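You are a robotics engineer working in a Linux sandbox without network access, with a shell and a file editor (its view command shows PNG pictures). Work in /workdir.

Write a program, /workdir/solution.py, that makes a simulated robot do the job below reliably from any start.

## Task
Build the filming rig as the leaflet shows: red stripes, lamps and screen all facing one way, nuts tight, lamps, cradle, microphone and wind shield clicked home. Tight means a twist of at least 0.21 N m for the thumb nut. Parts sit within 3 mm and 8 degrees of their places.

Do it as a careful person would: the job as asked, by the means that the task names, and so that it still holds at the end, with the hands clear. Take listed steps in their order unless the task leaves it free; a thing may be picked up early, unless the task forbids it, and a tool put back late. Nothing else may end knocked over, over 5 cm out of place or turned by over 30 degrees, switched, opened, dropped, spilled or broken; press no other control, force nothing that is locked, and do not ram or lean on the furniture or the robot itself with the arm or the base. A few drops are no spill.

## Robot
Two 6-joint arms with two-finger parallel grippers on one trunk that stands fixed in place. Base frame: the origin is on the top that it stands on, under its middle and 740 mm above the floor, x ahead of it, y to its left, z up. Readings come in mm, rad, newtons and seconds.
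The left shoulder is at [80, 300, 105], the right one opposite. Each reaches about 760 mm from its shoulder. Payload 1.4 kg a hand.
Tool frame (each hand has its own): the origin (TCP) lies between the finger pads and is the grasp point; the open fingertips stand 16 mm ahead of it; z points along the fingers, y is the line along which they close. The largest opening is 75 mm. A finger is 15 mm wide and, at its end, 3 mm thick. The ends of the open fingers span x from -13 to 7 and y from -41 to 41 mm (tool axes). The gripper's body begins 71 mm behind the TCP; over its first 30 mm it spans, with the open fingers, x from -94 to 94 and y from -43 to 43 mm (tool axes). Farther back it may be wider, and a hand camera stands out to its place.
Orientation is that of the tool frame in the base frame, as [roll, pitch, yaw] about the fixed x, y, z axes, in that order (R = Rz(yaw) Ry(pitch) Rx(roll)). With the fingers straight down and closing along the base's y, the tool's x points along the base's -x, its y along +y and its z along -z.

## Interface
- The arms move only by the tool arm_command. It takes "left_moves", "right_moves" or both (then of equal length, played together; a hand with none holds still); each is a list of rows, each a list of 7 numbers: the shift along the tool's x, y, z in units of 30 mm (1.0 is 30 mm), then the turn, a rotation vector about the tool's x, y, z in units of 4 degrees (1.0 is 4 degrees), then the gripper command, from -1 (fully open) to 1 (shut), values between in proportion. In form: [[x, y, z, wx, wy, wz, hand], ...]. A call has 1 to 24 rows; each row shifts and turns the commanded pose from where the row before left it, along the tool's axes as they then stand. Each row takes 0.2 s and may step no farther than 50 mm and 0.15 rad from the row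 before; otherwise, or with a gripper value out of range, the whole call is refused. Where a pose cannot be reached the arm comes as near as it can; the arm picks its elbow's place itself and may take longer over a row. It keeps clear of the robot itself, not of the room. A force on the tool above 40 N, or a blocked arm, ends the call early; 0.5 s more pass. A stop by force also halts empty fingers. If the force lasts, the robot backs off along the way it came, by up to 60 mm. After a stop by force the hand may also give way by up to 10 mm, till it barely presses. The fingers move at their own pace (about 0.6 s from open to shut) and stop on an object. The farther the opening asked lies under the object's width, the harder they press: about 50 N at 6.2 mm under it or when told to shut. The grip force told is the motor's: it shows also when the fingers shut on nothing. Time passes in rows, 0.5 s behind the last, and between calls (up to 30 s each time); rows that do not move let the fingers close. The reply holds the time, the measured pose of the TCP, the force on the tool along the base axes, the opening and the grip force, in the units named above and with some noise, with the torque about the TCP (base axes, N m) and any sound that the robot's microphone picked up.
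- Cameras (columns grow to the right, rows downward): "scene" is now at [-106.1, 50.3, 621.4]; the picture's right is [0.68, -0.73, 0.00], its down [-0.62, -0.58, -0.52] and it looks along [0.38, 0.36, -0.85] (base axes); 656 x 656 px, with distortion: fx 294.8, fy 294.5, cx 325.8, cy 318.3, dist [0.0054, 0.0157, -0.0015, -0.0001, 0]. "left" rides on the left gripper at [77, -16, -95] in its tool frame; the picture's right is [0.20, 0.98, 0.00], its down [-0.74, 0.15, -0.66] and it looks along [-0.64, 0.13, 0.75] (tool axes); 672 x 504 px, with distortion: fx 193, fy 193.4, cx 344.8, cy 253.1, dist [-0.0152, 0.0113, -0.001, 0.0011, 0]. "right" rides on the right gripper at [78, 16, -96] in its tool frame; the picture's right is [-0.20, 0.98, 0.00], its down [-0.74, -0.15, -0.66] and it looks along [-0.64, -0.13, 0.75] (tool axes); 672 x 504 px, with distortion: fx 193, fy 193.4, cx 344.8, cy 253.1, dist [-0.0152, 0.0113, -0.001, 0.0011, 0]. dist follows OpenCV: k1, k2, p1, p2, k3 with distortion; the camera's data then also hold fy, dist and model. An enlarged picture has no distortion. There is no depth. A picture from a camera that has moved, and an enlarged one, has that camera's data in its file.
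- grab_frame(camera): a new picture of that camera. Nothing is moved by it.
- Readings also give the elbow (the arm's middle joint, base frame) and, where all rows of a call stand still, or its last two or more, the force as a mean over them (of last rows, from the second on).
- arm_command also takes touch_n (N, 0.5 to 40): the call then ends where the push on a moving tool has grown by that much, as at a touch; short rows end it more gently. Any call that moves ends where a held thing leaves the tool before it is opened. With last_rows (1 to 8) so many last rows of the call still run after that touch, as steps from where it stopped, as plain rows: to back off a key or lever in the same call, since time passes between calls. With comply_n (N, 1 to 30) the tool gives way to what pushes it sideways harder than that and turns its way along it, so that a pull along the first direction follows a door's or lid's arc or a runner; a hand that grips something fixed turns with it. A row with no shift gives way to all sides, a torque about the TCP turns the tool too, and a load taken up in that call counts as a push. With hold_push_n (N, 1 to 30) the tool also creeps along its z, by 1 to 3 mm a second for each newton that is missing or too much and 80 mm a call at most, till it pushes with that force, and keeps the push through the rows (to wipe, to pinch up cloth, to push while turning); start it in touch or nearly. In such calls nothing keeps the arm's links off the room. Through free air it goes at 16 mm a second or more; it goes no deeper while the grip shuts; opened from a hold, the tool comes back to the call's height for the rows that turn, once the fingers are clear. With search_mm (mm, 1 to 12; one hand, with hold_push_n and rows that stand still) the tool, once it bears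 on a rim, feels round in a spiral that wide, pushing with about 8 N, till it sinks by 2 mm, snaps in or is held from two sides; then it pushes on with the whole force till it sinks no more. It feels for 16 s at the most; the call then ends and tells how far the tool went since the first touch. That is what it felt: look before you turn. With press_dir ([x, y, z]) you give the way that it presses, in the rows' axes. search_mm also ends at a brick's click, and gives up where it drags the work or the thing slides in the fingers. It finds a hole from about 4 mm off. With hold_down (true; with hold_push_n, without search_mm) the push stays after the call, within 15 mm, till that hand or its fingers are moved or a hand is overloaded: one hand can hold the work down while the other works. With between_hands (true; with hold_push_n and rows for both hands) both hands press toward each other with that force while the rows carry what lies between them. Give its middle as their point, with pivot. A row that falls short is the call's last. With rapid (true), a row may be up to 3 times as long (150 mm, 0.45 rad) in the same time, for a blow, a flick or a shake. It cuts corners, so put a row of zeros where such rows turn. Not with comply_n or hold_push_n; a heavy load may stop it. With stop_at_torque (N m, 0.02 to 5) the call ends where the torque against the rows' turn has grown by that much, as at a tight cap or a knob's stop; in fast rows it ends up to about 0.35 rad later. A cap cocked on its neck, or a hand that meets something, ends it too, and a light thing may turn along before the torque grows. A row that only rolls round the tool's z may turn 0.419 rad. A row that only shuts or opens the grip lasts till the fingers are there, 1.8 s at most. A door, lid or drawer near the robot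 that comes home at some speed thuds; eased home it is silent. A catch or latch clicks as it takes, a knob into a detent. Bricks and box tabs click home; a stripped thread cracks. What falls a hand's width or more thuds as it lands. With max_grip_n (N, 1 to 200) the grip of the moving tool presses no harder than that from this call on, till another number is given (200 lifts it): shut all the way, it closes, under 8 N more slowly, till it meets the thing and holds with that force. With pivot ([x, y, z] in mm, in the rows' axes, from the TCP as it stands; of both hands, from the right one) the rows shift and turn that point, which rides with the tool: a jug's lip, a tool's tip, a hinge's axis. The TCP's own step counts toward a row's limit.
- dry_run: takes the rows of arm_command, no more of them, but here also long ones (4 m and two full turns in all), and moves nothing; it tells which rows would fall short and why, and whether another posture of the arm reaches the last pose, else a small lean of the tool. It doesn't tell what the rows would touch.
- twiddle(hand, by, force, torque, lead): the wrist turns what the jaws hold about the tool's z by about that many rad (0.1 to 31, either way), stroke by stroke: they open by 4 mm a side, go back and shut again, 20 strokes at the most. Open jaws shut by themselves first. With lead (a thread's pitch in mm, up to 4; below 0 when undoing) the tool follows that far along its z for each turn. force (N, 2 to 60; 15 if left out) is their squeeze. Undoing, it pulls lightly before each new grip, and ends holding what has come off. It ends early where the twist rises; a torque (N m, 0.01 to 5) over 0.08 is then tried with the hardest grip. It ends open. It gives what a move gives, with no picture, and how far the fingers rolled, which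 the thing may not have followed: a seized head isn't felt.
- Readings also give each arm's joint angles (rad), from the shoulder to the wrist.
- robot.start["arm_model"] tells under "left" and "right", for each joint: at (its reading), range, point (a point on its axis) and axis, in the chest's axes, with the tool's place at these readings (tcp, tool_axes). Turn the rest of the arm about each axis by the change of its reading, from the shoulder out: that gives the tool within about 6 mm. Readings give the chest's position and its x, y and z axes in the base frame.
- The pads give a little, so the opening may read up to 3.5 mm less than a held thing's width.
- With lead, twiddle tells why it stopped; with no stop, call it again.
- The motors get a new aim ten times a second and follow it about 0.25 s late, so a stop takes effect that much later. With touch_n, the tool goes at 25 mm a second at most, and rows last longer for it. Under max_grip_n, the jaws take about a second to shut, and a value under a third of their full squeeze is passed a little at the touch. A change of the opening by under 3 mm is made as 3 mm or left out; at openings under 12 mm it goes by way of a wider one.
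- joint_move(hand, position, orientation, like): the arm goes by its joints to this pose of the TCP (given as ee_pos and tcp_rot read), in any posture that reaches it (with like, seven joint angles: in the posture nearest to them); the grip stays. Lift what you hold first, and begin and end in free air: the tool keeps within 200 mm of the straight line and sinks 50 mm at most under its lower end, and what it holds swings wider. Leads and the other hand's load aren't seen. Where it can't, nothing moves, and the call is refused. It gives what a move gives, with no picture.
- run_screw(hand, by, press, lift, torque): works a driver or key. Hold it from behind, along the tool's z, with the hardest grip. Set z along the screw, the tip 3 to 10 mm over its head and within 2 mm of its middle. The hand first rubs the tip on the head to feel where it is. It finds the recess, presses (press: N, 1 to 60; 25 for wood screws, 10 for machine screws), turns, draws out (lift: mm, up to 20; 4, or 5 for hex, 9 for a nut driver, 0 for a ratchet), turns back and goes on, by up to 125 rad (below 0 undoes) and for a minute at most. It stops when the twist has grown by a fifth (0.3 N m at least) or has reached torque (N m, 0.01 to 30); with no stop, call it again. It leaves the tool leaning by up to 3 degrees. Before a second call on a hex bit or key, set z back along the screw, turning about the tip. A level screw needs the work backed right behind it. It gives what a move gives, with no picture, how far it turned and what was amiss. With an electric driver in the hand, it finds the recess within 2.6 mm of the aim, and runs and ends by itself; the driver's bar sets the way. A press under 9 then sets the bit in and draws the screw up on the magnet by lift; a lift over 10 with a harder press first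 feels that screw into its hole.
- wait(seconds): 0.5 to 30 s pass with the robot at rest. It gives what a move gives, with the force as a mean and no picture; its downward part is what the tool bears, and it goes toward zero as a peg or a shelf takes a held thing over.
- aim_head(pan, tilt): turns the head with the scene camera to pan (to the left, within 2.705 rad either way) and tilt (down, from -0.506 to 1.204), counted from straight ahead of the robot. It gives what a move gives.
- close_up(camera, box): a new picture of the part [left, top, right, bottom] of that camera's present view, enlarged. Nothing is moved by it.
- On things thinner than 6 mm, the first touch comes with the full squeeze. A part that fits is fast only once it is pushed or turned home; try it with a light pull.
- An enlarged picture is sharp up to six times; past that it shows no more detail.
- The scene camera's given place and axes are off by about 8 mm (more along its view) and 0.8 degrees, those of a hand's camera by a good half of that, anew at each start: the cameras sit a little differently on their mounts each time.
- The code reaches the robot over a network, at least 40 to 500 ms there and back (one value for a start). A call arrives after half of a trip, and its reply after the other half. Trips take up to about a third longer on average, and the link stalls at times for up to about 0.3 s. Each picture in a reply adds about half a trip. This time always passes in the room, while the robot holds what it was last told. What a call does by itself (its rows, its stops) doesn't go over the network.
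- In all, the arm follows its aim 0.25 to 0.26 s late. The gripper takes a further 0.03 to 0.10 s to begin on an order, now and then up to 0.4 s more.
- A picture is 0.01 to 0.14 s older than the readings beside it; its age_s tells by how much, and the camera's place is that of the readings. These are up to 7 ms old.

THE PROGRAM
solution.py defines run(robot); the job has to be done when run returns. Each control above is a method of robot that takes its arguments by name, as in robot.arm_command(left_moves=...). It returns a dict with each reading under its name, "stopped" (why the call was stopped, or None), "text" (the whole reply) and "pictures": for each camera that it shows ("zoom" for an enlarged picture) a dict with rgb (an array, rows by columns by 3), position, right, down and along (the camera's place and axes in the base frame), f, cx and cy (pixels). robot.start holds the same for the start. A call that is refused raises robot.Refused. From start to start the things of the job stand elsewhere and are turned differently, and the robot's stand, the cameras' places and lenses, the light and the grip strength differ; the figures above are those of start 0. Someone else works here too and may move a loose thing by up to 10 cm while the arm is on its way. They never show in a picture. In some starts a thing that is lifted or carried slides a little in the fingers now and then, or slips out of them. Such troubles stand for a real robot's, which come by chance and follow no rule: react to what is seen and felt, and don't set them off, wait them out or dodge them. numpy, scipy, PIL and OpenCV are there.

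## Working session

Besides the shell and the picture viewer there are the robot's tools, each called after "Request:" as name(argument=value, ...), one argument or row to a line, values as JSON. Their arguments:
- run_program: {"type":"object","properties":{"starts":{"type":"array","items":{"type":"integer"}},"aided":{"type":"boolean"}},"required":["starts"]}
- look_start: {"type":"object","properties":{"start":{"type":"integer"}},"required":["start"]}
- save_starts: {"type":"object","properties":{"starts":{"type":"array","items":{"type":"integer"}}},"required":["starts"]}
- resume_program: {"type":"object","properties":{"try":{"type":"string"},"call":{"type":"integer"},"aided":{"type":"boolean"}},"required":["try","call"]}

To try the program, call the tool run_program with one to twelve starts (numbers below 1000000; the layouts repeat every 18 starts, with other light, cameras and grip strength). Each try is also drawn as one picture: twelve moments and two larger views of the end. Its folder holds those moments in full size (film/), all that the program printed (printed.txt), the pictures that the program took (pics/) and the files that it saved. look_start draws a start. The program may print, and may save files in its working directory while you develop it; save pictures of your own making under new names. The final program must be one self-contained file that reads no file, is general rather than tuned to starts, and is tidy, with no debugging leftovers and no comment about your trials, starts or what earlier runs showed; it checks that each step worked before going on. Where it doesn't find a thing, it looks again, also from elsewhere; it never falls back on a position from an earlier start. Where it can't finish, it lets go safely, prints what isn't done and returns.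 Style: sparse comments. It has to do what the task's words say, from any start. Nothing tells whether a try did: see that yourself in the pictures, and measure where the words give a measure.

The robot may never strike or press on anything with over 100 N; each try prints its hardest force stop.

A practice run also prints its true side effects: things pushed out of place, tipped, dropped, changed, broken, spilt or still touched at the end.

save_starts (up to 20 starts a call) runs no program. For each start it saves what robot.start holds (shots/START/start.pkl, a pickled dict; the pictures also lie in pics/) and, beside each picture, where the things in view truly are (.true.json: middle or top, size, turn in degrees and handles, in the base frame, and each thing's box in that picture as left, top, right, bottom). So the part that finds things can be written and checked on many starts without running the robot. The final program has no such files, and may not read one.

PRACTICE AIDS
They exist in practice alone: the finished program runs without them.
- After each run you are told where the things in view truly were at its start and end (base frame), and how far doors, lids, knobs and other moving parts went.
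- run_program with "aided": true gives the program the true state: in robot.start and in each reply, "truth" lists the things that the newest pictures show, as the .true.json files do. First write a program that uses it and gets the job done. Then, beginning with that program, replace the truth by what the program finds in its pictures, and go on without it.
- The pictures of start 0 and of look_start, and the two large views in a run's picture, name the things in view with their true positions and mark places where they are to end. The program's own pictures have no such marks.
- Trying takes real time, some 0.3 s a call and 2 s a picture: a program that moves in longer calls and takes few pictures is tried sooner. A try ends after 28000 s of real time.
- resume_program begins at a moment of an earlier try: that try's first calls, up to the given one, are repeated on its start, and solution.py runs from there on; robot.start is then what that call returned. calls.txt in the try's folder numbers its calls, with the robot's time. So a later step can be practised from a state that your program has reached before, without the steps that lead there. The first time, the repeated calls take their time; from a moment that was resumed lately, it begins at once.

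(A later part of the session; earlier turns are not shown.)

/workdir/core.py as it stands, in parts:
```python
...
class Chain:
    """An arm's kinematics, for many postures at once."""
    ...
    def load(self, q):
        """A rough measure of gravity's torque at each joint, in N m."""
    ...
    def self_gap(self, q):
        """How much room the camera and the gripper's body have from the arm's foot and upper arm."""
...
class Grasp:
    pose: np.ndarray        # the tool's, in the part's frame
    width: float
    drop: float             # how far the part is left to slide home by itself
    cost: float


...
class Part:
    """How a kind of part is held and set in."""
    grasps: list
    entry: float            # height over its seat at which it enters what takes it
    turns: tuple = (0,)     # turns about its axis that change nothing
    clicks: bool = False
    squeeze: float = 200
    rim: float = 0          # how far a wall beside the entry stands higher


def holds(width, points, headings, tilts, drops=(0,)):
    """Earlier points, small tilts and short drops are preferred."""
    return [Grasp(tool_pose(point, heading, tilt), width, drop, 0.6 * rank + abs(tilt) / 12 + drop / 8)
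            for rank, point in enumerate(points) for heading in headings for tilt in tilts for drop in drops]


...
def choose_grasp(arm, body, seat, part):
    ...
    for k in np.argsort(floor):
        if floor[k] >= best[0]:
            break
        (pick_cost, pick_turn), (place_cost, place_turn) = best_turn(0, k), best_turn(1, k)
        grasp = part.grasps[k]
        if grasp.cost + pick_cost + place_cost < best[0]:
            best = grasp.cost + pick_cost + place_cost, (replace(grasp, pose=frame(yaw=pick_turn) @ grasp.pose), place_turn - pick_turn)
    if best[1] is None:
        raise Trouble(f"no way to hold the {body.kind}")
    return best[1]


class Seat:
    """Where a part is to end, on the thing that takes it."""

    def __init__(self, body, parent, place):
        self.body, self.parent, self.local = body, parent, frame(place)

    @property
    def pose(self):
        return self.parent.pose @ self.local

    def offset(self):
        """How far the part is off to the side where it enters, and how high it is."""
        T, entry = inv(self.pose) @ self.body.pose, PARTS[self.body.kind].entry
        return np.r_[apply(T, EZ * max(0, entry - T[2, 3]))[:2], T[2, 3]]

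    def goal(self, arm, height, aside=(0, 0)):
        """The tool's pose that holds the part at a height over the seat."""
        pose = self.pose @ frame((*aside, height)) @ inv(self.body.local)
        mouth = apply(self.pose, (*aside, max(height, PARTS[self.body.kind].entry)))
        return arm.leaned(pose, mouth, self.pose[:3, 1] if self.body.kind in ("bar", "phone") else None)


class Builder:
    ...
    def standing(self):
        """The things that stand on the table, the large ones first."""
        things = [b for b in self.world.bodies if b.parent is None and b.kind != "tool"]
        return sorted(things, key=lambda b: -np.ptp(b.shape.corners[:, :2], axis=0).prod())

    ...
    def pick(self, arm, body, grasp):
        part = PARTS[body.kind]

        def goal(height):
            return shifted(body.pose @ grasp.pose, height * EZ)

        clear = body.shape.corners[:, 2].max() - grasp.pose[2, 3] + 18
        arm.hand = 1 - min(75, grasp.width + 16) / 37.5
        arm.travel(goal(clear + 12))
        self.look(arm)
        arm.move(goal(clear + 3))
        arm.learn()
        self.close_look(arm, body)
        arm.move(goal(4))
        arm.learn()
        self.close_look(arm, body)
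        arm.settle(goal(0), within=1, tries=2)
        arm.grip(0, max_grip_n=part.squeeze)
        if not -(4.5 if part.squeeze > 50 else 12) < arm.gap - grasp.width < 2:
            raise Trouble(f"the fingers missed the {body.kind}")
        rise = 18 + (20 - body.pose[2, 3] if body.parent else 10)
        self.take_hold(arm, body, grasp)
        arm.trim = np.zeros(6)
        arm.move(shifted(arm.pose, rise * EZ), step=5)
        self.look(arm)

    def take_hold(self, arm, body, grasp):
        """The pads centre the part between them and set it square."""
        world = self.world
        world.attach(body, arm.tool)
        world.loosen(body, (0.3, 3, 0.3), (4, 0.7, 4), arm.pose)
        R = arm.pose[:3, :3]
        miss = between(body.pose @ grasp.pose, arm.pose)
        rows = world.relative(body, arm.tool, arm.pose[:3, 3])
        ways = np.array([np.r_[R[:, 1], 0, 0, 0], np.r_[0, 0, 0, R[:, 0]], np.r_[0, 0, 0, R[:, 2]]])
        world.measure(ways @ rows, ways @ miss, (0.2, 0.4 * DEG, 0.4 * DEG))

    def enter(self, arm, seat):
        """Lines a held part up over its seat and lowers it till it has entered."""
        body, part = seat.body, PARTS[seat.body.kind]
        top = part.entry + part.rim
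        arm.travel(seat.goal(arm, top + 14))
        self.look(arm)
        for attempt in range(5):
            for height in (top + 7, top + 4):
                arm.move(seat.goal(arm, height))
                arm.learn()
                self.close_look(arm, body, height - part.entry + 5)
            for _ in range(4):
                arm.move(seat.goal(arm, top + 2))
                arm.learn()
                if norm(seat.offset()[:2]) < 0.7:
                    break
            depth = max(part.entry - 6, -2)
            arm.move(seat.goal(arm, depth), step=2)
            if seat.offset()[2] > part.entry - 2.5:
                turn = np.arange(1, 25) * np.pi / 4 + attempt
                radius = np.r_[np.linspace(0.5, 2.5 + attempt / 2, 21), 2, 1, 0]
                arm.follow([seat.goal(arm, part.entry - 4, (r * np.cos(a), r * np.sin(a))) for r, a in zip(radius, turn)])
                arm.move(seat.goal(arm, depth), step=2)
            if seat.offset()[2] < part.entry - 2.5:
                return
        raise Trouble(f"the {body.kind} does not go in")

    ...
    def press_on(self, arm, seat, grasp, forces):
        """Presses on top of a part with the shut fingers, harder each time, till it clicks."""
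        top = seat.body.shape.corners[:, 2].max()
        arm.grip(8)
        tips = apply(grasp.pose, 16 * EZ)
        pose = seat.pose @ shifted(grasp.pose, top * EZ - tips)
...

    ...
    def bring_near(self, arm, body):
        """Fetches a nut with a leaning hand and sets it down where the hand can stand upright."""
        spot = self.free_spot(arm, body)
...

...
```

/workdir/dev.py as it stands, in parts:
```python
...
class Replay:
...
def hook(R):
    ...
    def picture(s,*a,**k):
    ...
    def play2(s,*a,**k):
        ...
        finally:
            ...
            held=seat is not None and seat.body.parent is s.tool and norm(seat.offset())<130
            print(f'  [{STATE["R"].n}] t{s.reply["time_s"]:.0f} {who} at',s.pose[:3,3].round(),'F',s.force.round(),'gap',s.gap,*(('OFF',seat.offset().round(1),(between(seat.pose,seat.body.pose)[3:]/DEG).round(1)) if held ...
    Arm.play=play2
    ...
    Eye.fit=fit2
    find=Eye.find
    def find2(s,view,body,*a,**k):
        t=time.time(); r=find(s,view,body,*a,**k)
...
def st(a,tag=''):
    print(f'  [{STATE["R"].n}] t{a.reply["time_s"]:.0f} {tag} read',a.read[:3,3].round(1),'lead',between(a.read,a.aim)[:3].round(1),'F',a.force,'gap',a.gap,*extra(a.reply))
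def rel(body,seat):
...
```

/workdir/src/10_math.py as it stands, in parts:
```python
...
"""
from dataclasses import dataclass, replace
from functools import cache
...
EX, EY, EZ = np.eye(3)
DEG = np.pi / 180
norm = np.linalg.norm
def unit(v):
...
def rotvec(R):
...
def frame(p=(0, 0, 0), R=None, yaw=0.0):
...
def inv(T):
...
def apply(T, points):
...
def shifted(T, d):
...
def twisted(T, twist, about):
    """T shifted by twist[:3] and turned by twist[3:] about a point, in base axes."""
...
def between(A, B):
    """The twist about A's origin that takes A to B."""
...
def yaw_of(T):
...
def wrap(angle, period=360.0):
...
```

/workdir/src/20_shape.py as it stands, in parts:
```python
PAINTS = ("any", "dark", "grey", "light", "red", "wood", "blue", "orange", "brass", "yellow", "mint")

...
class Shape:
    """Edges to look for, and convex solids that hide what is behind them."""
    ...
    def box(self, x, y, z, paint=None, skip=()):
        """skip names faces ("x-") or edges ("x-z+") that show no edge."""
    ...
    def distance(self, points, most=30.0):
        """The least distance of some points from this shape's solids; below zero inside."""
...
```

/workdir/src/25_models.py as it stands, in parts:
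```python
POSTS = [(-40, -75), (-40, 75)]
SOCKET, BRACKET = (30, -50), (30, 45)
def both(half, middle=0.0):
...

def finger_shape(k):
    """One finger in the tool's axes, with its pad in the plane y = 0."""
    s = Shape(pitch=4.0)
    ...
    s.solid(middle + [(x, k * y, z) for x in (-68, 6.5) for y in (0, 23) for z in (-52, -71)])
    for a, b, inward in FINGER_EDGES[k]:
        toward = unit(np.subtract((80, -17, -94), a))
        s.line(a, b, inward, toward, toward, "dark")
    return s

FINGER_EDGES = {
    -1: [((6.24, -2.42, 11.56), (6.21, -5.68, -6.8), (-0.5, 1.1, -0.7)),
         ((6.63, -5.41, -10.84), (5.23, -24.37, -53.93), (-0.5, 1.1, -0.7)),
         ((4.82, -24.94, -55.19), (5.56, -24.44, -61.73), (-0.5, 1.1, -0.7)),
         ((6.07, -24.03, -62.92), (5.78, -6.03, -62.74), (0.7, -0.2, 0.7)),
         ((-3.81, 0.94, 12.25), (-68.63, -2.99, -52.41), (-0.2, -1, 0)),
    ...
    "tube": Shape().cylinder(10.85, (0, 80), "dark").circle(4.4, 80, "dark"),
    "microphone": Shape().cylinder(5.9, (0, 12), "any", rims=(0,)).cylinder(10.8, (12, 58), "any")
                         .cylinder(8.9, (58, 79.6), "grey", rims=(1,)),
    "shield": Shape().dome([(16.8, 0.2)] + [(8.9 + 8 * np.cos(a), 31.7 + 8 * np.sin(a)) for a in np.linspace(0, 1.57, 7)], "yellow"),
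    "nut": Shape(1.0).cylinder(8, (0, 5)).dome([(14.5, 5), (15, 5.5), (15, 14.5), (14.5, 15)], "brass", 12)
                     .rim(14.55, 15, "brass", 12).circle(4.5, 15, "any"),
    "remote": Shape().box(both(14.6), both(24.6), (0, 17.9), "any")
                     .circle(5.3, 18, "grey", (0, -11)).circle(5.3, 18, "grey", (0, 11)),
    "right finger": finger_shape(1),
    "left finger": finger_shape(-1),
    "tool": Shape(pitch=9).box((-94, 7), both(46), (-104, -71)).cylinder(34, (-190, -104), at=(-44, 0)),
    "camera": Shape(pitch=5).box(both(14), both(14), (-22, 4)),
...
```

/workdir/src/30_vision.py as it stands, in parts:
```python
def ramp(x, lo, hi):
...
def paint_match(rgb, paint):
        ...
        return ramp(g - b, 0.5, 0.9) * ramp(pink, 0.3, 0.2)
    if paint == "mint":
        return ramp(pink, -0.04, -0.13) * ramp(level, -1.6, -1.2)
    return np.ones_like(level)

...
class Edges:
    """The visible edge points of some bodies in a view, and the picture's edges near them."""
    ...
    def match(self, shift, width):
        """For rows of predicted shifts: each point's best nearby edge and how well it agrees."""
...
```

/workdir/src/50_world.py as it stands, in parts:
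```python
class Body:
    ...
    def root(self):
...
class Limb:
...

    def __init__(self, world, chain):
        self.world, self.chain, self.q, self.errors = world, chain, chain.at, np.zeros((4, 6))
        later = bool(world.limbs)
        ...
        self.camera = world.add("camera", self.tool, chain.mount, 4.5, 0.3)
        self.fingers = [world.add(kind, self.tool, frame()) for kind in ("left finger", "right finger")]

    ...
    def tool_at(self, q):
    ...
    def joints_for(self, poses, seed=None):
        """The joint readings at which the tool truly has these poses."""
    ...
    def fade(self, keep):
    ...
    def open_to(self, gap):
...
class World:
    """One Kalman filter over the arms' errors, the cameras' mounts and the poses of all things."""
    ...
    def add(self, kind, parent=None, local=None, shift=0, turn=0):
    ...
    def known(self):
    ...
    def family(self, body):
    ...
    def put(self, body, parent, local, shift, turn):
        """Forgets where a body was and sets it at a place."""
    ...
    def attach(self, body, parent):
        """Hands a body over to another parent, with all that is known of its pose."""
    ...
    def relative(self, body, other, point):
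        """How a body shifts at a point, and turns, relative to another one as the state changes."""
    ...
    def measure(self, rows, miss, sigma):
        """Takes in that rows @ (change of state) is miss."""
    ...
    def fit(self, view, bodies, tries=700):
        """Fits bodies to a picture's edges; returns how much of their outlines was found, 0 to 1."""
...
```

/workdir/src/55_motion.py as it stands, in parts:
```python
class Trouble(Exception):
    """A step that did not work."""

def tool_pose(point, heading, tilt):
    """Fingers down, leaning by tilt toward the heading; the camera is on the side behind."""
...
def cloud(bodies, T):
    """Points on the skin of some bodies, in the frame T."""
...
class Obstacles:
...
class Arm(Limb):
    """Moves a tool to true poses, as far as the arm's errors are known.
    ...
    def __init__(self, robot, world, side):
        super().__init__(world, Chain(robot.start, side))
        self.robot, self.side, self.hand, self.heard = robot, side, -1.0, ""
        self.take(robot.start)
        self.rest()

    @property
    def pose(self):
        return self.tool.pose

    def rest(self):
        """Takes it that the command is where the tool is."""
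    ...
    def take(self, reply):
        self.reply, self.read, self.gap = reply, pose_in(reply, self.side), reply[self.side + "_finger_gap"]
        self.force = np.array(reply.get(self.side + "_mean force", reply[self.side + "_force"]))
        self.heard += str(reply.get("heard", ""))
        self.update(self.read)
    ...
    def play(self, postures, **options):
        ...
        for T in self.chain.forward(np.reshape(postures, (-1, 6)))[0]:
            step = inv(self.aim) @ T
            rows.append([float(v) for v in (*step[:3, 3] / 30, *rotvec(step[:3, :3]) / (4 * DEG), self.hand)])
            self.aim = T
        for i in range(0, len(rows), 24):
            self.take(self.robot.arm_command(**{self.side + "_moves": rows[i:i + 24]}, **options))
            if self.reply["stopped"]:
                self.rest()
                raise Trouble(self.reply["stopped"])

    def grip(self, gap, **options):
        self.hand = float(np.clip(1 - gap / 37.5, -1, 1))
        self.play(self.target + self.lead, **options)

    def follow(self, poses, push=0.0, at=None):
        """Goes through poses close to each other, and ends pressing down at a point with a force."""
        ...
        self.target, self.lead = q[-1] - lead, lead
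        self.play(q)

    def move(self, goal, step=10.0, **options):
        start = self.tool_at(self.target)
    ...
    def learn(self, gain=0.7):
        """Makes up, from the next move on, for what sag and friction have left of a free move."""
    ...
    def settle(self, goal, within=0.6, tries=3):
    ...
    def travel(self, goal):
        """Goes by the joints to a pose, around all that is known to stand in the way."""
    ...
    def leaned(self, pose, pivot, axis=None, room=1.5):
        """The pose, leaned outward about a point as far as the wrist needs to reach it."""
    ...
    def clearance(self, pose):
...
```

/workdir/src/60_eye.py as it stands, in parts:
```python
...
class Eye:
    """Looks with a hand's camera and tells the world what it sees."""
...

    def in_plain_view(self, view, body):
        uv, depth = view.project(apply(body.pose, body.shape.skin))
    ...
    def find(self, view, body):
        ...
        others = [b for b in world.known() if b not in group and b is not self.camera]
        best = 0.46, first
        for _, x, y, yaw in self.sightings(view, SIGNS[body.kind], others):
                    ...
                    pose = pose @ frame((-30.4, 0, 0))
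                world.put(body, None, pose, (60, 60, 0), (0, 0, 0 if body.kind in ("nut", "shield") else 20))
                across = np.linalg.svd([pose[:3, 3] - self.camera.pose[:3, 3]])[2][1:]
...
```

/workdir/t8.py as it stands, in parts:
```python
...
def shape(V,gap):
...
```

View /workdir/pics/sheet.png

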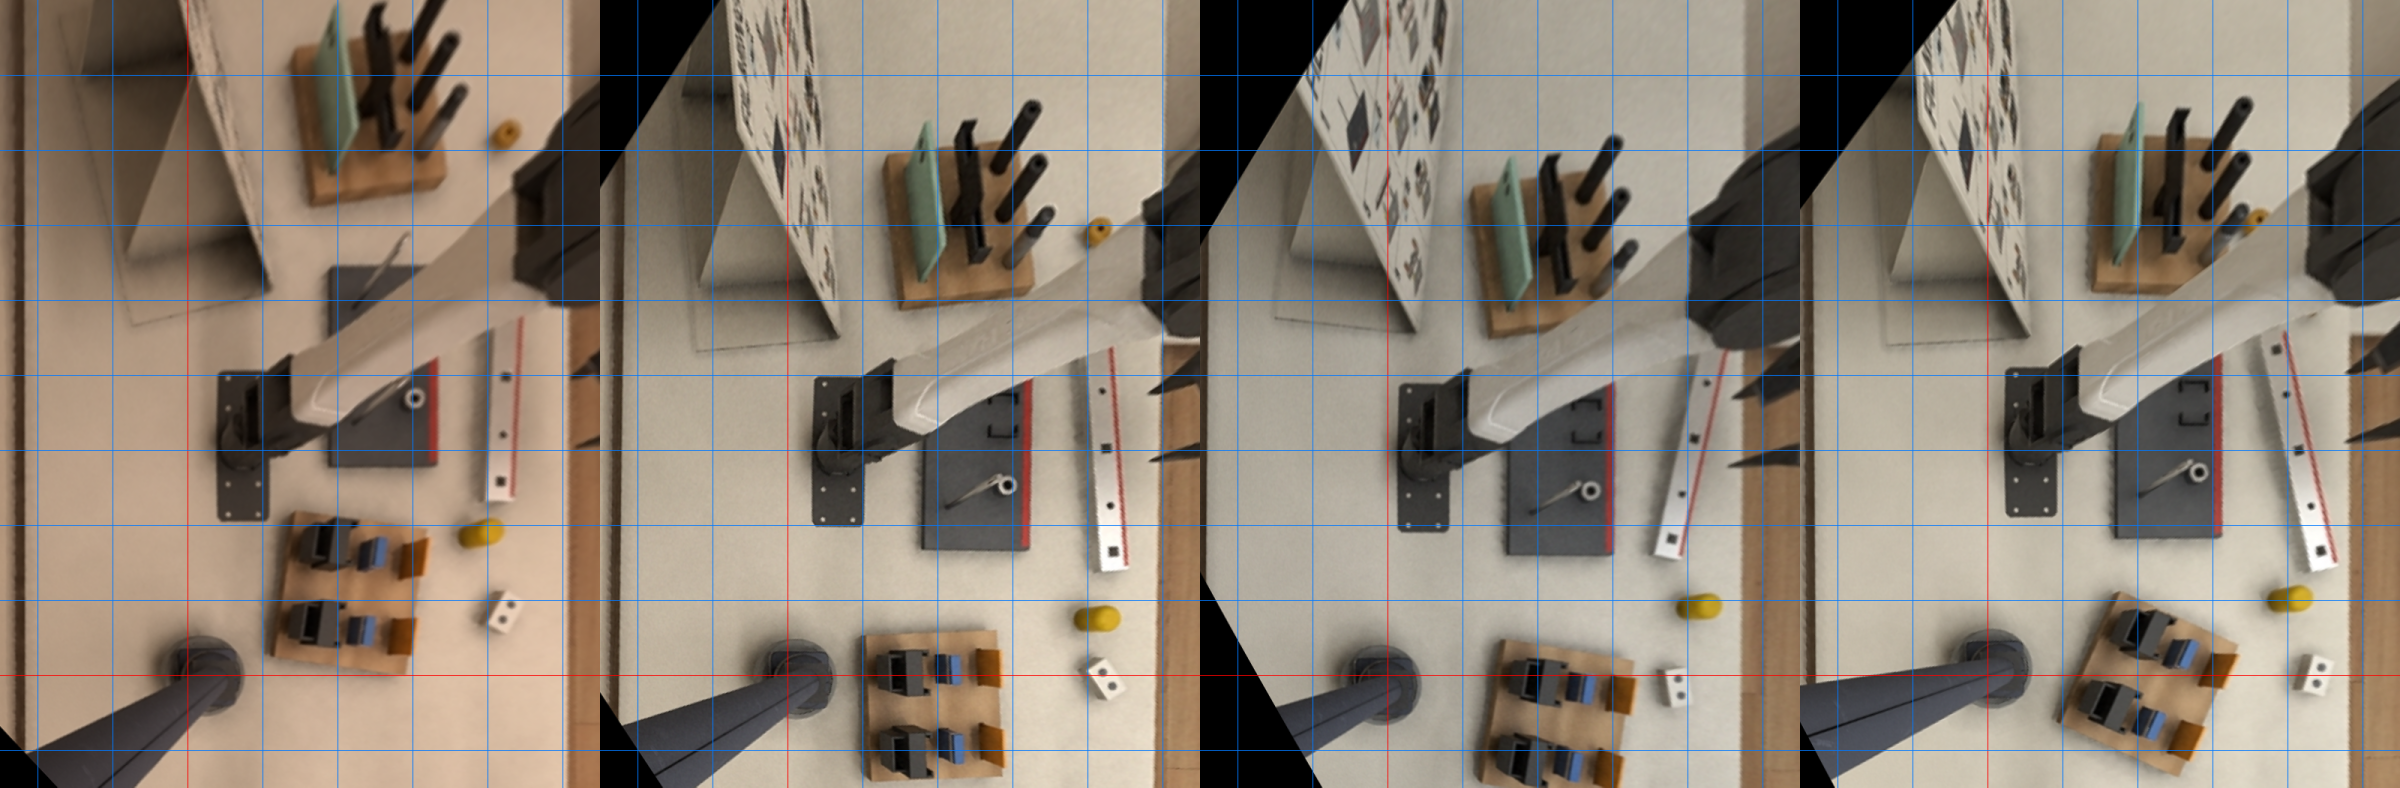

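```bash
cd /workdir; cp -r src old/src_0 ; python3 - <<'E'
def edit(p,*pairs):
    s=open(p).read()
    for a,b in pairs:
        assert s.count(a)==1,(p,a,s.count(a))
        s=s.replace(a,b)
    open(p,'w').write(s)
edit('src/20_shape.py',('"yellow", "mint")','"yellow", "pale yellow")'))
edit('src/30_vision.py',('''    if paint == "mint":
        return ramp(pink, -0.04, -0.13) * ramp(level, -1.6, -1.2)
''','''    if paint == "pale yellow":
        return ramp(g - b, 0.02, 0.12) * ramp(pink, 0.4, 0.3)
'''))
edit('src/25_models.py',('''np.linspace(0, 1.57, 7)], "yellow"),''','''np.linspace(0, 1.57, 7)],
                           "pale yellow"),'''),
('''def finger_shape(k):
    """One finger in the tool's axes, with its pad in the plane y = 0."""''','''def finger_shape(k, mirror):
    """The finger on side k, in the tool's axes, with its pad in the plane y = 0."""'''),
('''    for a, b, inward in FINGER_EDGES[k]:
        toward = unit(np.subtract((80, -17, -94), a))
''','''    for a, b, inward in np.multiply(FINGER_EDGES[k * mirror], (1, mirror, 1)):
        toward = unit((80, -17 * mirror, -94) - a)
'''),
('''    "right finger": finger_shape(1),
    "left finger": finger_shape(-1),
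''','''    **{f"{hand} finger {k}": finger_shape(k, mirror) for hand, mirror in (("left", 1), ("right", -1)) for k in (-1, 1)},
'''),
('''Shape().box(both(14.6), both(24.6), (0, 17.9), "any")''','''Shape().box(both(14.6), both(24.6), (0, 17.9), "light")'''))
edit('src/50_world.py',('def __init__(self, world, chain):\n        self.world, self.chain,','def __init__(self, world, chain, side):\n        self.side = side\n        self.world, self.chain,'),
('[world.add(kind, self.tool, frame()) for kind in ("left finger", "right finger")]','[world.add(f"{side} finger {k}", self.tool, frame()) for k in (-1, 1)]'))
edit('src/55_motion.py',('''Chain(robot.start, side))
        self.robot, self.side, self.hand, self.heard = robot, side, -1.0, ""
''','''Chain(robot.start, side), side)
        self.robot, self.hand, self.heard = robot, -1.0, ""
'''),
('''        self.force = np.array(reply.get(self.side + "_mean force", reply[self.side + "_force"]))
''','''        self.squeeze = reply[self.side + "_grasp_force"]
'''),
('''            step = inv(self.aim) @ T
            rows.append([float(v) for v in (*step[:3, 3] / 30, *rotvec(step[:3, :3]) / (4 * DEG), self.hand)])
            self.aim = T
''','''            start, twist = self.aim, between(self.aim, T)
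            n = int(max(norm(twist[:3]) / 48, norm(twist[3:]) / 0.145)) + 1
            for k in range(n):
                step = inv(self.aim) @ twisted(start, twist * (k + 1) / n, start[:3, 3])
                rows.append([float(v) for v in (*step[:3, 3] / 30, *rotvec(step[:3, :3]) / (4 * DEG), self.hand)])
                self.aim = self.aim @ step
            self.aim = T
'''),
('''            if self.reply["stopped"]:
                self.rest()
                raise Trouble(self.reply["stopped"])

    def grip(self, gap, **options):
        self.hand = float(np.clip(1 - gap / 37.5, -1, 1))
        self.play(self.target + self.lead, **options)

    def follow(self, poses, push=0.0, at=None):''','''            if reason := self.reply["stopped"]:
                self.rest()
                if "the measured one" not in reason:
                    self.command_rest()
                raise Trouble(reason)

    def command_rest(self):
        """Sets the command to where the tool is, since rows only count from the command."""
        place = {key: list(self.reply[f"{self.side}_{name}"])
                 for key, name in (("position", "ee_pos"), ("orientation", "tcp_rot"), ("like", "joint angles"))}
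        with suppress(self.robot.Refused):
            self.take(self.robot.joint_move(hand=self.side, **place))

    def aim_fingers(self, gap):
        self.hand = float(np.clip(1 - gap / 37.5, -1, 1))

    def grip(self, gap):
        self.aim_fingers(gap)
        self.play(self.target + self.lead)

    def twist(self, axis, point):
        """The torque in N m that the joints' springs bring to bear about an axis; friction takes some."""
        turned = twisted(self.tool_at(self.target), np.r_[0, 0, 0, axis * DEG], point)
        way = (self.joints_for(turned, self.target)[0] - self.target) / DEG
        return self.STIFFNESS * (self.target + self.lead - self.q) @ way

    def follow(self, poses, push=0.0, at=None, **options):'''),
('''        self.play(q)

    def move''','''        self.play(q, **options)

    def move'''))
edit('src/10_math.py',('from dataclasses','from contextlib import suppress\nfrom dataclasses'))
edit('src/60_eye.py',('''    def in_plain_view(''','''    def agreement(self, view, body):
        """How much of one body's outline shows where it is thought to be, 0 to 1."""
        e = Edges(view, [body], [b for b in self.world.known() if b is not self.camera])
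        if len(e.uv) < 12:
            return np.nan
        scale = view.f[0] / e.depth
        e.measure(3 + scale)
        vote = np.bincount(e.edge)[e.edge] ** -0.5
        return float(e.match(0 * scale, np.maximum(1.3, 0.6 * scale))[1] @ vote / vote.sum())

    def in_plain_view('''),
('best = 0.46, first','best = (0.55 if body.kind in PARTS else 0.46), first'),
('''0 if body.kind in ("nut", "shield") else 20))''','''0 if body.kind == "shield" else 20))'''))
E
cat > src/65_grasp.py <<'E'


@dataclass
class Grasp:
    pose: np.ndarray        # the tool's, in the part's frame
    width: float
    drop: float             # how far the part is left to slide home by itself
    cost: float


@dataclass
class Part:
    """How a kind of part is held and set in."""
    grasps: list
    entry: float            # height over its seat at which it enters what takes it
    turns: tuple = (0,)     # turns about its axis that change nothing
    clicks: bool = False
    soft: bool = False
    rim: float = 0          # how far a wall beside the entry stands higher


def holds(width, points, headings, tilts, drops=(0,)):
    """Earlier points, small tilts and short drops are preferred."""
    return [Grasp(tool_pose(point, heading, tilt), width, drop, 0.6 * rank + abs(tilt) / 12 + drop / 8)
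            for rank, point in enumerate(points) for heading in headings for tilt in tilts for drop in drops]


ANY_TURN, FLATS, ACROSS = tuple(range(0, 360, 15)), tuple(range(0, 360, 30)), (-90, 90)
PARTS = {
    "remote": Part(holds(29.5, [(0, 0, 19)], ACROSS, (0, 10, -10, 20)), 5.5),
    "microphone": Part(holds(21.8, [(0, 0, 44), (0, 0, 50)], (0,), (0, 10, 20)), 12, ANY_TURN, clicks=True),
    "shield": Part(holds(34, [(0, 0, 24)], (0,), (0, 10, 20, 30)), 23, ANY_TURN, clicks=True, soft=True),
    "tube": Part(holds(21.8, [(0, 0, 50), (0, 0, 60)], (0,), range(0, 45, 5), (0, 15, 30)), 110, ANY_TURN),
    "bar": Part(holds(35.6, [(0, y, 19) for y in (0, 25, -25, 45, -45, 60, -60)], ACROSS, range(-10, 25, 5)), 30),
    "nut": Part(holds(29, [(0, 0, 19)], (0,), (0,), (7,)), 16.5, FLATS),
    "cradle": Part(holds(59.8, [(-7, 0, 69), (-8, 0, 72)], (0, 180), range(-10, 45, 5)), 12, clicks=True),
    "lamp": Part(holds(53.6, [(0, 0, z) for z in (52, 58, 46)], (0, 180), range(-10, 45, 5)), 12, clicks=True),
    "battery": Part(holds(35.6, [(-1, 0, 51), (0, 0, 45)], (0, 180), range(-10, 55, 5), (0, 4, 11))
                    + holds(11.7, [(0, 0, 52), (0, 0, 46)], ACROSS, range(-45, 50, 5), (4, 11)), 28, rim=10),
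    "filter": Part(holds(45.6, [(-2, 0, 55), (-2, 0, 48)], (0, 180), range(-10, 55, 5), (8, 15))
                   + holds(3.4, [(0, 0, 57), (0, 0, 50)], ACROSS, range(-45, 50, 5), (8, 15)), 46),
    "phone": Part(holds(8.4, [(0, y, z) for y in (0, 20, -20, 45, -45, 58, -58) for z in (56, 42)], ACROSS, range(-45, 65, 5)), 19),
}
FAR_NUT = Part(holds(29, [(0, 0, 17), (0, 0, 19)], (0,), range(0, 50, 5)), 0, FLATS)
PHONE_GIVEN = Part(holds(8.4, [(0, y, 54) for y in (45, 52, 59)], (90,), range(-10, 15, 5)), 0)
PHONE_TAKEN = Part(holds(8.4, [(0, -52, 56), (0, -58, 54)], (90,), range(50, 80, 5)), 19)


def choose_grasp(arm, body, part, start, end):
    """The grasp, and a turn of the end pose, that serve both ends of a part's way best."""
    world, chain = arm.world, arm.chain
    hand = world.family(arm.tool)
    others = Obstacles([b for b in world.known() if b not in hand and b is not body])
    ends = [(start, 16, lambda grasp: (0, 20, 45)),
            (end, 8, lambda grasp: (grasp.drop, (grasp.drop + part.entry) / 2, part.entry + 3))]

    @cache
    def opened(gap):
        arm.open_to(min(75, gap))
        points = cloud(hand, arm.pose)
        arm.open_to(arm.gap)
        return points

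    costs = []
    for pose, _, rises in ends:
        goals = [shifted(pose @ frame(yaw=turn) @ grasp.pose, rise * EZ)
                 for grasp in part.grasps for turn in part.turns for rise in rises(grasp)[::2]]
        q = arm.joints_for(goals).reshape(len(part.grasps), len(part.turns), 2, 6)
        room, gap = chain.room(q), np.nan_to_num(chain.self_gap(q)).min(2)
        fits = (room[..., 0] > 1.5) & (room[..., 1] > -1.5) & (gap > 3)
        room = room.min(2)
        cost = (12 - room).clip(0) / 4 + (2 - room).clip(0) + (20 - gap).clip(0) / 10 + np.abs(q[..., 5]).max(2) ** 2 / 3
        costs.append(np.where(fits, cost, np.inf))

    def best_turn(which, k):
        (pose, spare, rises), grasp = ends[which], part.grasps[k]
        points, best = opened(grasp.width + spare), (np.inf, None)
        for i in np.argsort(costs[which][k]):
            if costs[which][k, i] >= best[0]:
                break
            held = frame(yaw=part.turns[i]) @ grasp.pose
            gap = min(others.gap(apply(shifted(pose @ held, rise * EZ), points), 8) for rise in rises(grasp))
            if which == 0:
                gap = min(gap, body.shape.distance(apply(held, points), 8) + 2)
            if gap > 0.8:
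                best = min(best, (costs[which][k, i] + (8 - gap) / 4 + max(0, 3 - gap), part.turns[i]))
        return best

    floor = np.array([grasp.cost for grasp in part.grasps]) + costs[0].min(1) + costs[1].min(1)
    best = np.inf, None
    for k in np.argsort(floor):
        if floor[k] >= best[0]:
            break
        (pick_cost, pick_turn), (place_cost, place_turn) = best_turn(0, k), best_turn(1, k)
        grasp = part.grasps[k]
        if grasp.cost + pick_cost + place_cost < best[0]:
            best = grasp.cost + pick_cost + place_cost, (replace(grasp, pose=frame(yaw=pick_turn) @ grasp.pose), place_turn - pick_turn)
    if best[1] is None:
        raise OutOfReach(f"no way to hold the {body.kind}")
    return best[1]
E
cat > src/68_scene.py <<'E'


LOOKOUTS = [(310, 360, 70), (300, 130, 20), (200, 50, -120), (310, 250, -70), (370, 520, -20), (220, 670, 110),
            (400, 660, 40), (420, 60, -40), (410, 300, 0), (300, -60, -60), (230, 500, 60), (330, 780, 70)]


class Scene:
    """The arms, the things of the job, and the ways to look at them."""

    def __init__(self, robot):
        self.world = world = World()
        self.left, self.right = Arm(robot, world, "left"), Arm(robot, world, "right")
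        self.eyes = {arm: Eye(arm) for arm in (self.left, self.right)}
        self.base, self.bar, self.remote, self.shield = map(world.add, ("base", "bar", "remote", "shield"))
        self.nuts = [world.add("nut"), world.add("nut")]
        self.trays = lamp_tray, phone_tray = world.add("tray"), world.add("tray")

        def slotted(kind, tray, *place):
            return world.add(kind, tray, frame(place), (0.4, 0.4, 0.1), (0.7, 0.7, 0 if kind in ("tube", "microphone") else 1))

        self.lamps = [slotted("lamp", lamp_tray, -50, y, 8) for y in (-48, 48)]
        self.batteries = [slotted("battery", lamp_tray, 10, y, 4) for y in (-48, 48)]
        self.filters = [slotted("filter", lamp_tray, 60, y, 4) for y in (-48, 48)]
        self.phone, self.cradle = slotted("phone", phone_tray, -60, 0, 4), slotted("cradle", phone_tray, -5, 0, 8)
        self.tubes = [slotted("tube", phone_tray, 55, y, 4) for y in (0, 62)]
        self.microphone = slotted("microphone", phone_tray, 55, -62, 8)

    def standing(self):
        """The things that stand on the table, the large ones first."""
        things = [b for b in self.world.bodies if b.parent is None and b.kind != "tool"]
        return sorted(things, key=lambda b: -np.ptp(b.shape.corners[:, :2], axis=0).prod())

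    def holder(self, body):
        return next((arm for arm in self.eyes if body.parent is arm.tool), None)

    def look(self, arm, points=None):
        """Takes a picture and follows all that is known in it; a wide one is searched for the rest."""
        world, eye = self.world, self.eyes[arm]
        self.view = view = eye.picture(points)
        for body in self.standing():
            if body.local is not None:
                def loosen():
                    arm.fade(0)
                    world.loosen(body, (2, 2, 0), (0, 0, 10 if body.kind == "nut" else 1.5))
                if body.kind in PARTS:
                    world.loosen(body, (0.6, 0.6, 0), (0, 0, 3 if body.kind == "nut" else 0))
                body.share = eye.fit(view, world.family(body), loosen=loosen)
                if body.share > 0.55:
                    body.misses = 0
                elif body.share < 0.35 and eye.in_plain_view(view, body):
                    body.misses += 1
        for body in world.bodies:
            if body.kind in PARTS and (holder := self.holder(body)):
                world.loosen(body, (0.2, 0, 0.2), (0, 0.3, 2 * (body.kind == "nut")), holder.pose)
                body.share = eye.fit(view, [body], loosen=lambda: world.loosen(body, (3, 0.5, 3), (1, 5, 1), holder.pose))
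        for body in self.standing() if points is None else ():
            if (body.local is None or body.misses) and eye.find(view, body):
                body.misses = 0
                self.doubt_overlaps(body)

    def doubt_overlaps(self, body):
        room = Obstacles(self.world.family(body))
        for other in self.standing():
            if other is not body and other.local is not None and room.gap(cloud([other], frame()), table=False) < -3:
                other.misses += 1

    def close_look(self, arm, body, down=0):
        corners = apply(body.pose, body.shape.corners)
        corners = np.vstack([corners, corners - down * EZ])
        self.look(arm, np.vstack([corners + 14 * way for way in (EX, -EX, EY, -EY)]))

    def sees(self, arm, body):
        """Whether the last picture bears out a body's pose."""
        return not self.eyes[arm].agreement(self.view, body) < 0.3

    def look_from_above(self, arm, x, y, heading):
        """Brings the camera over a place, heading about one way, and looks."""
        poses, costs = [], []
        for turn in range(-90, 91, 30):
            for height in (205, 235, 265):
                at = np.r_[x, y, height] - apply(frame(yaw=heading + turn), (50, 0, 0))
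                out = unit((at - arm.chain.foot) * (1, 1, 0))
                for lean in range(0, 55, 5):
                    poses.append(twisted(tool_pose(at, heading + turn, 0), np.r_[0, 0, 0, np.cross(out, EZ) * lean * DEG], at))
                    costs.append(abs(turn) / 3 + lean + height / 10)
        q = arm.joints_for(poses)
        costs = np.where((arm.chain.room(q) > 3) & (arm.chain.self_gap(q) > 10), costs, np.inf)
        for k in np.argsort(costs):
            if costs[k] < np.inf and arm.clearance(poses[k]) >= 20:
                arm.travel(poses[k])
                self.look(arm)
                return

    def locate(self, body):
        """Searches for a thing that is not found yet, or was not seen where it had been."""
        places = list(LOOKOUTS)
        if body.local is not None:
            at = body.pose[:3, 3]
            places.sort(key=lambda place: norm(place[:2] - at[:2]))
            places.insert(0, (*at[:2], self.left.bearing(at)))
        while body.local is None or body.misses:
            if not places:
                raise Trouble(f"the {body.kind} is not to be found")
            self.look_from_above(self.left, *places.pop(0))

    def survey(self):
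        for place in LOOKOUTS[:6]:
            self.look_from_above(self.left, *place)
        for body in self.standing():
            self.locate(body)

    def free_spot(self, arm, body):
        """A place on the table, well within reach, with room round it."""
        room = Obstacles([b for b in self.world.known() if b.root.kind != "tool" and b is not body])
        spots = np.mgrid[150:420:15, -100:700:15, 10:11].reshape(3, -1).T
        reach = norm(spots - arm.chain.foot, axis=1)
        spots = spots[(reach > 260) & (reach < 390)]
        costs = [norm(spot - body.pose[:3, 3]) / 10 - room.gap(spot + np.outer((0, 40, 80), EZ), 70, table=False) for spot in spots]
        return frame(spots[np.argmin(costs)] * (1, 1, 0))
E
cat > src/70_task.py <<'E'


MEETING = frame((330, 0, 110), yaw=-45)     # where the phone changes hands
PITCH = 1.25


class Seat:
    """Where a part is to end, on the thing that takes it."""

    def __init__(self, body, parent, place):
        self.body, self.parent, self.place, self.part = body, parent, place, PARTS[body.kind]
        self.turn, self.grasp, self.clicked = 0, None, False

    @property
    def local(self):
        return frame(self.place, yaw=self.turn)

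    @property
    def pose(self):
        return self.parent.pose @ self.local

    def offset(self):
        """How far the part is off to the side where it enters, and how high it is."""
        T = inv(self.pose) @ self.body.pose
        return np.r_[apply(T, EZ * max(0, self.part.entry - T[2, 3]))[:2], T[2, 3]]

    def goal(self, arm, height, aside=(0, 0)):
        """The tool's pose that holds the part at a height over the seat."""
        pose = self.pose @ frame((*aside, height)) @ inv(self.body.local)
        mouth = apply(self.pose, (*aside, max(height, self.part.entry)))
        return arm.leaned(pose, mouth, self.pose[:3, 1] if self.body.kind in ("bar", "phone") else None)


class Builder(Scene):
    def steps(self):
        base, bar, pairs = self.base, self.bar, list(zip(self.lamps, self.batteries, self.filters))
        yield Seat(self.remote, base, (*BRACKET, 12))
        yield Seat(self.microphone, base, (*SOCKET, 14))
        yield Seat(self.shield, self.microphone, (0, 0, 57))
        yield from (Seat(tube, base, (*post, 12)) for tube, post in zip(self.tubes, POSTS))
        yield Seat(bar, base, (-40, 0, 92))
        yield from (Seat(nut, base, (*post, 106)) for nut, post in zip(self.nuts, POSTS))
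        yield Seat(self.cradle, bar, (0, 0, 2))
        yield from (Seat(lamp, bar, (0, y, 2)) for lamp, y in zip(self.lamps, (-135, 135)))
        yield from (Seat(battery, lamp, (-16.5, 0, 34)) for lamp, battery, _ in pairs)
        yield from (Seat(filter_, lamp, (12.4, 0, 26)) for lamp, _, filter_ in pairs)
        yield Seat(self.phone, self.cradle, (0, 0, 40))

    def install(self, seat):
        body = seat.body
        for tries_left in reversed(range(6)):
            try:
                if not self.holder(body) and body.parent is not seat.parent:
                    self.fetch(seat)
                if arm := self.holder(body):
                    self.set_in(arm, seat)
                return self.finish(seat)
            except Trouble as trouble:
                if not tries_left:
                    raise
                print(f"Trying the {body.kind} again: {trouble}")
                self.recover(seat)

    def recover(self, seat):
        for arm in self.eyes:
            if seat.body.parent is arm.tool and arm.gap < 0.5 * seat.grasp.width:
                raise Trouble(f"the {seat.body.kind} has slipped out")
        if not self.holder(seat.body):
            self.left.grip(min(75, max(self.left.gap, seat.grasp.width) + 8) if seat.grasp else 75)
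        self.back_off(self.holder(seat.body) or self.left, 40)

    def back_off(self, arm, rise):
        arm.trim = np.zeros(6)
        arm.move(arm.leaned(shifted(arm.pose, rise * EZ), arm.pose[:3, 3] + rise * EZ), step=6)

    # Picking up

    def fetch(self, seat):
        body, left = seat.body, self.left

        def plan():
            seat.turn = 0
            seat.grasp, seat.turn = choose_grasp(left, body, seat.part, body.pose, seat.pose)
            return seat.grasp

        self.locate(seat.parent.root)
        try:
            self.pick(left, body, plan)
        except OutOfReach:
            if body.kind == "phone":
                self.hand_over(seat)
            elif body.kind == "nut":
                self.bring_near(seat)
                self.pick(left, body, plan)
            else:
                raise

    def pick(self, arm, body, plan):
        """Looks from above the planned grasp, planning anew while the part is not where it was thought."""
        for _ in range(5):
            self.locate(body.root)
            grasp, planned = plan(), body.pose
            clear = body.shape.corners[:, 2].max() - grasp.pose[2, 3] + 18
            arm.aim_fingers(grasp.width + 16)
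            above = shifted(planned @ grasp.pose, (clear + 12) * EZ)
            arm.travel(arm.leaned(above, above[:3, 3]))
            self.look(arm)
            if not body.root.misses and norm(between(planned, body.pose)[:3]) < 12:
                above = shifted(body.pose @ grasp.pose, (clear + 3) * EZ)
                arm.move(arm.leaned(above, above[:3, 3]))
                arm.learn()
                self.close_look(arm, body)
                if not body.root.misses and norm(between(planned, body.pose)[3:]) < 8 * DEG:
                    break
        else:
            raise Trouble(f"the {body.kind} is not seen clearly")
        rise = 18 + (20 - body.pose[2, 3] if body.parent else 10)
        self.seize(arm, body, grasp, 4 * EZ)
        self.back_off(arm, rise)
        self.look(arm)

    def seize(self, arm, body, grasp, short):
        """Stops short of the grasp for a last look, and shuts the fingers on the part."""
        arm.move(shifted(body.pose @ grasp.pose, short))
        arm.learn()
        self.close_look(arm, body)
        if not self.sees(arm, body):
            body.root.misses += body.parent is None
            raise Trouble(f"the {body.kind} is not between the fingers")
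        arm.settle(body.pose @ grasp.pose, within=1, tries=2)
        arm.grip(grasp.width - 4.5 if PARTS[body.kind].soft else 0)
        if not -5 < arm.gap - grasp.width < 2 or arm.squeeze < 1.5:
            raise Trouble(f"the fingers missed the {body.kind}")
        self.take_hold(arm, body, grasp)

    def take_hold(self, arm, body, grasp):
        """The pads centre the part between them and set it square."""
        world = self.world
        world.attach(body, arm.tool)
        world.loosen(body, (0.3, 3, 0.3), (4, 0.7, 4), arm.pose)
        R = arm.pose[:3, :3]
        miss = between(body.pose @ grasp.pose, arm.pose)
        rows = world.relative(body, arm.tool, arm.pose[:3, 3])
        ways = np.array([np.r_[R[:, 1], 0, 0, 0], np.r_[0, 0, 0, R[:, 0]], np.r_[0, 0, 0, R[:, 2]]])
        world.measure(ways @ rows, ways @ miss, (0.2, 0.4 * DEG, 0.4 * DEG))

    def bring_near(self, seat):
        """Fetches a nut with a leaning hand and sets it down where the hand can stand upright."""
        arm, body = self.left, seat.body
        spot = self.free_spot(arm, body)

        def plan():
            nonlocal spot
            seat.grasp, turn = choose_grasp(arm, body, FAR_NUT, body.pose, spot)
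            spot = spot @ frame(yaw=turn)
            return seat.grasp

        self.pick(arm, body, plan)
        self.set_down(arm, body, spot)

    def set_down(self, arm, body, spot):
        goal = spot @ inv(body.local)
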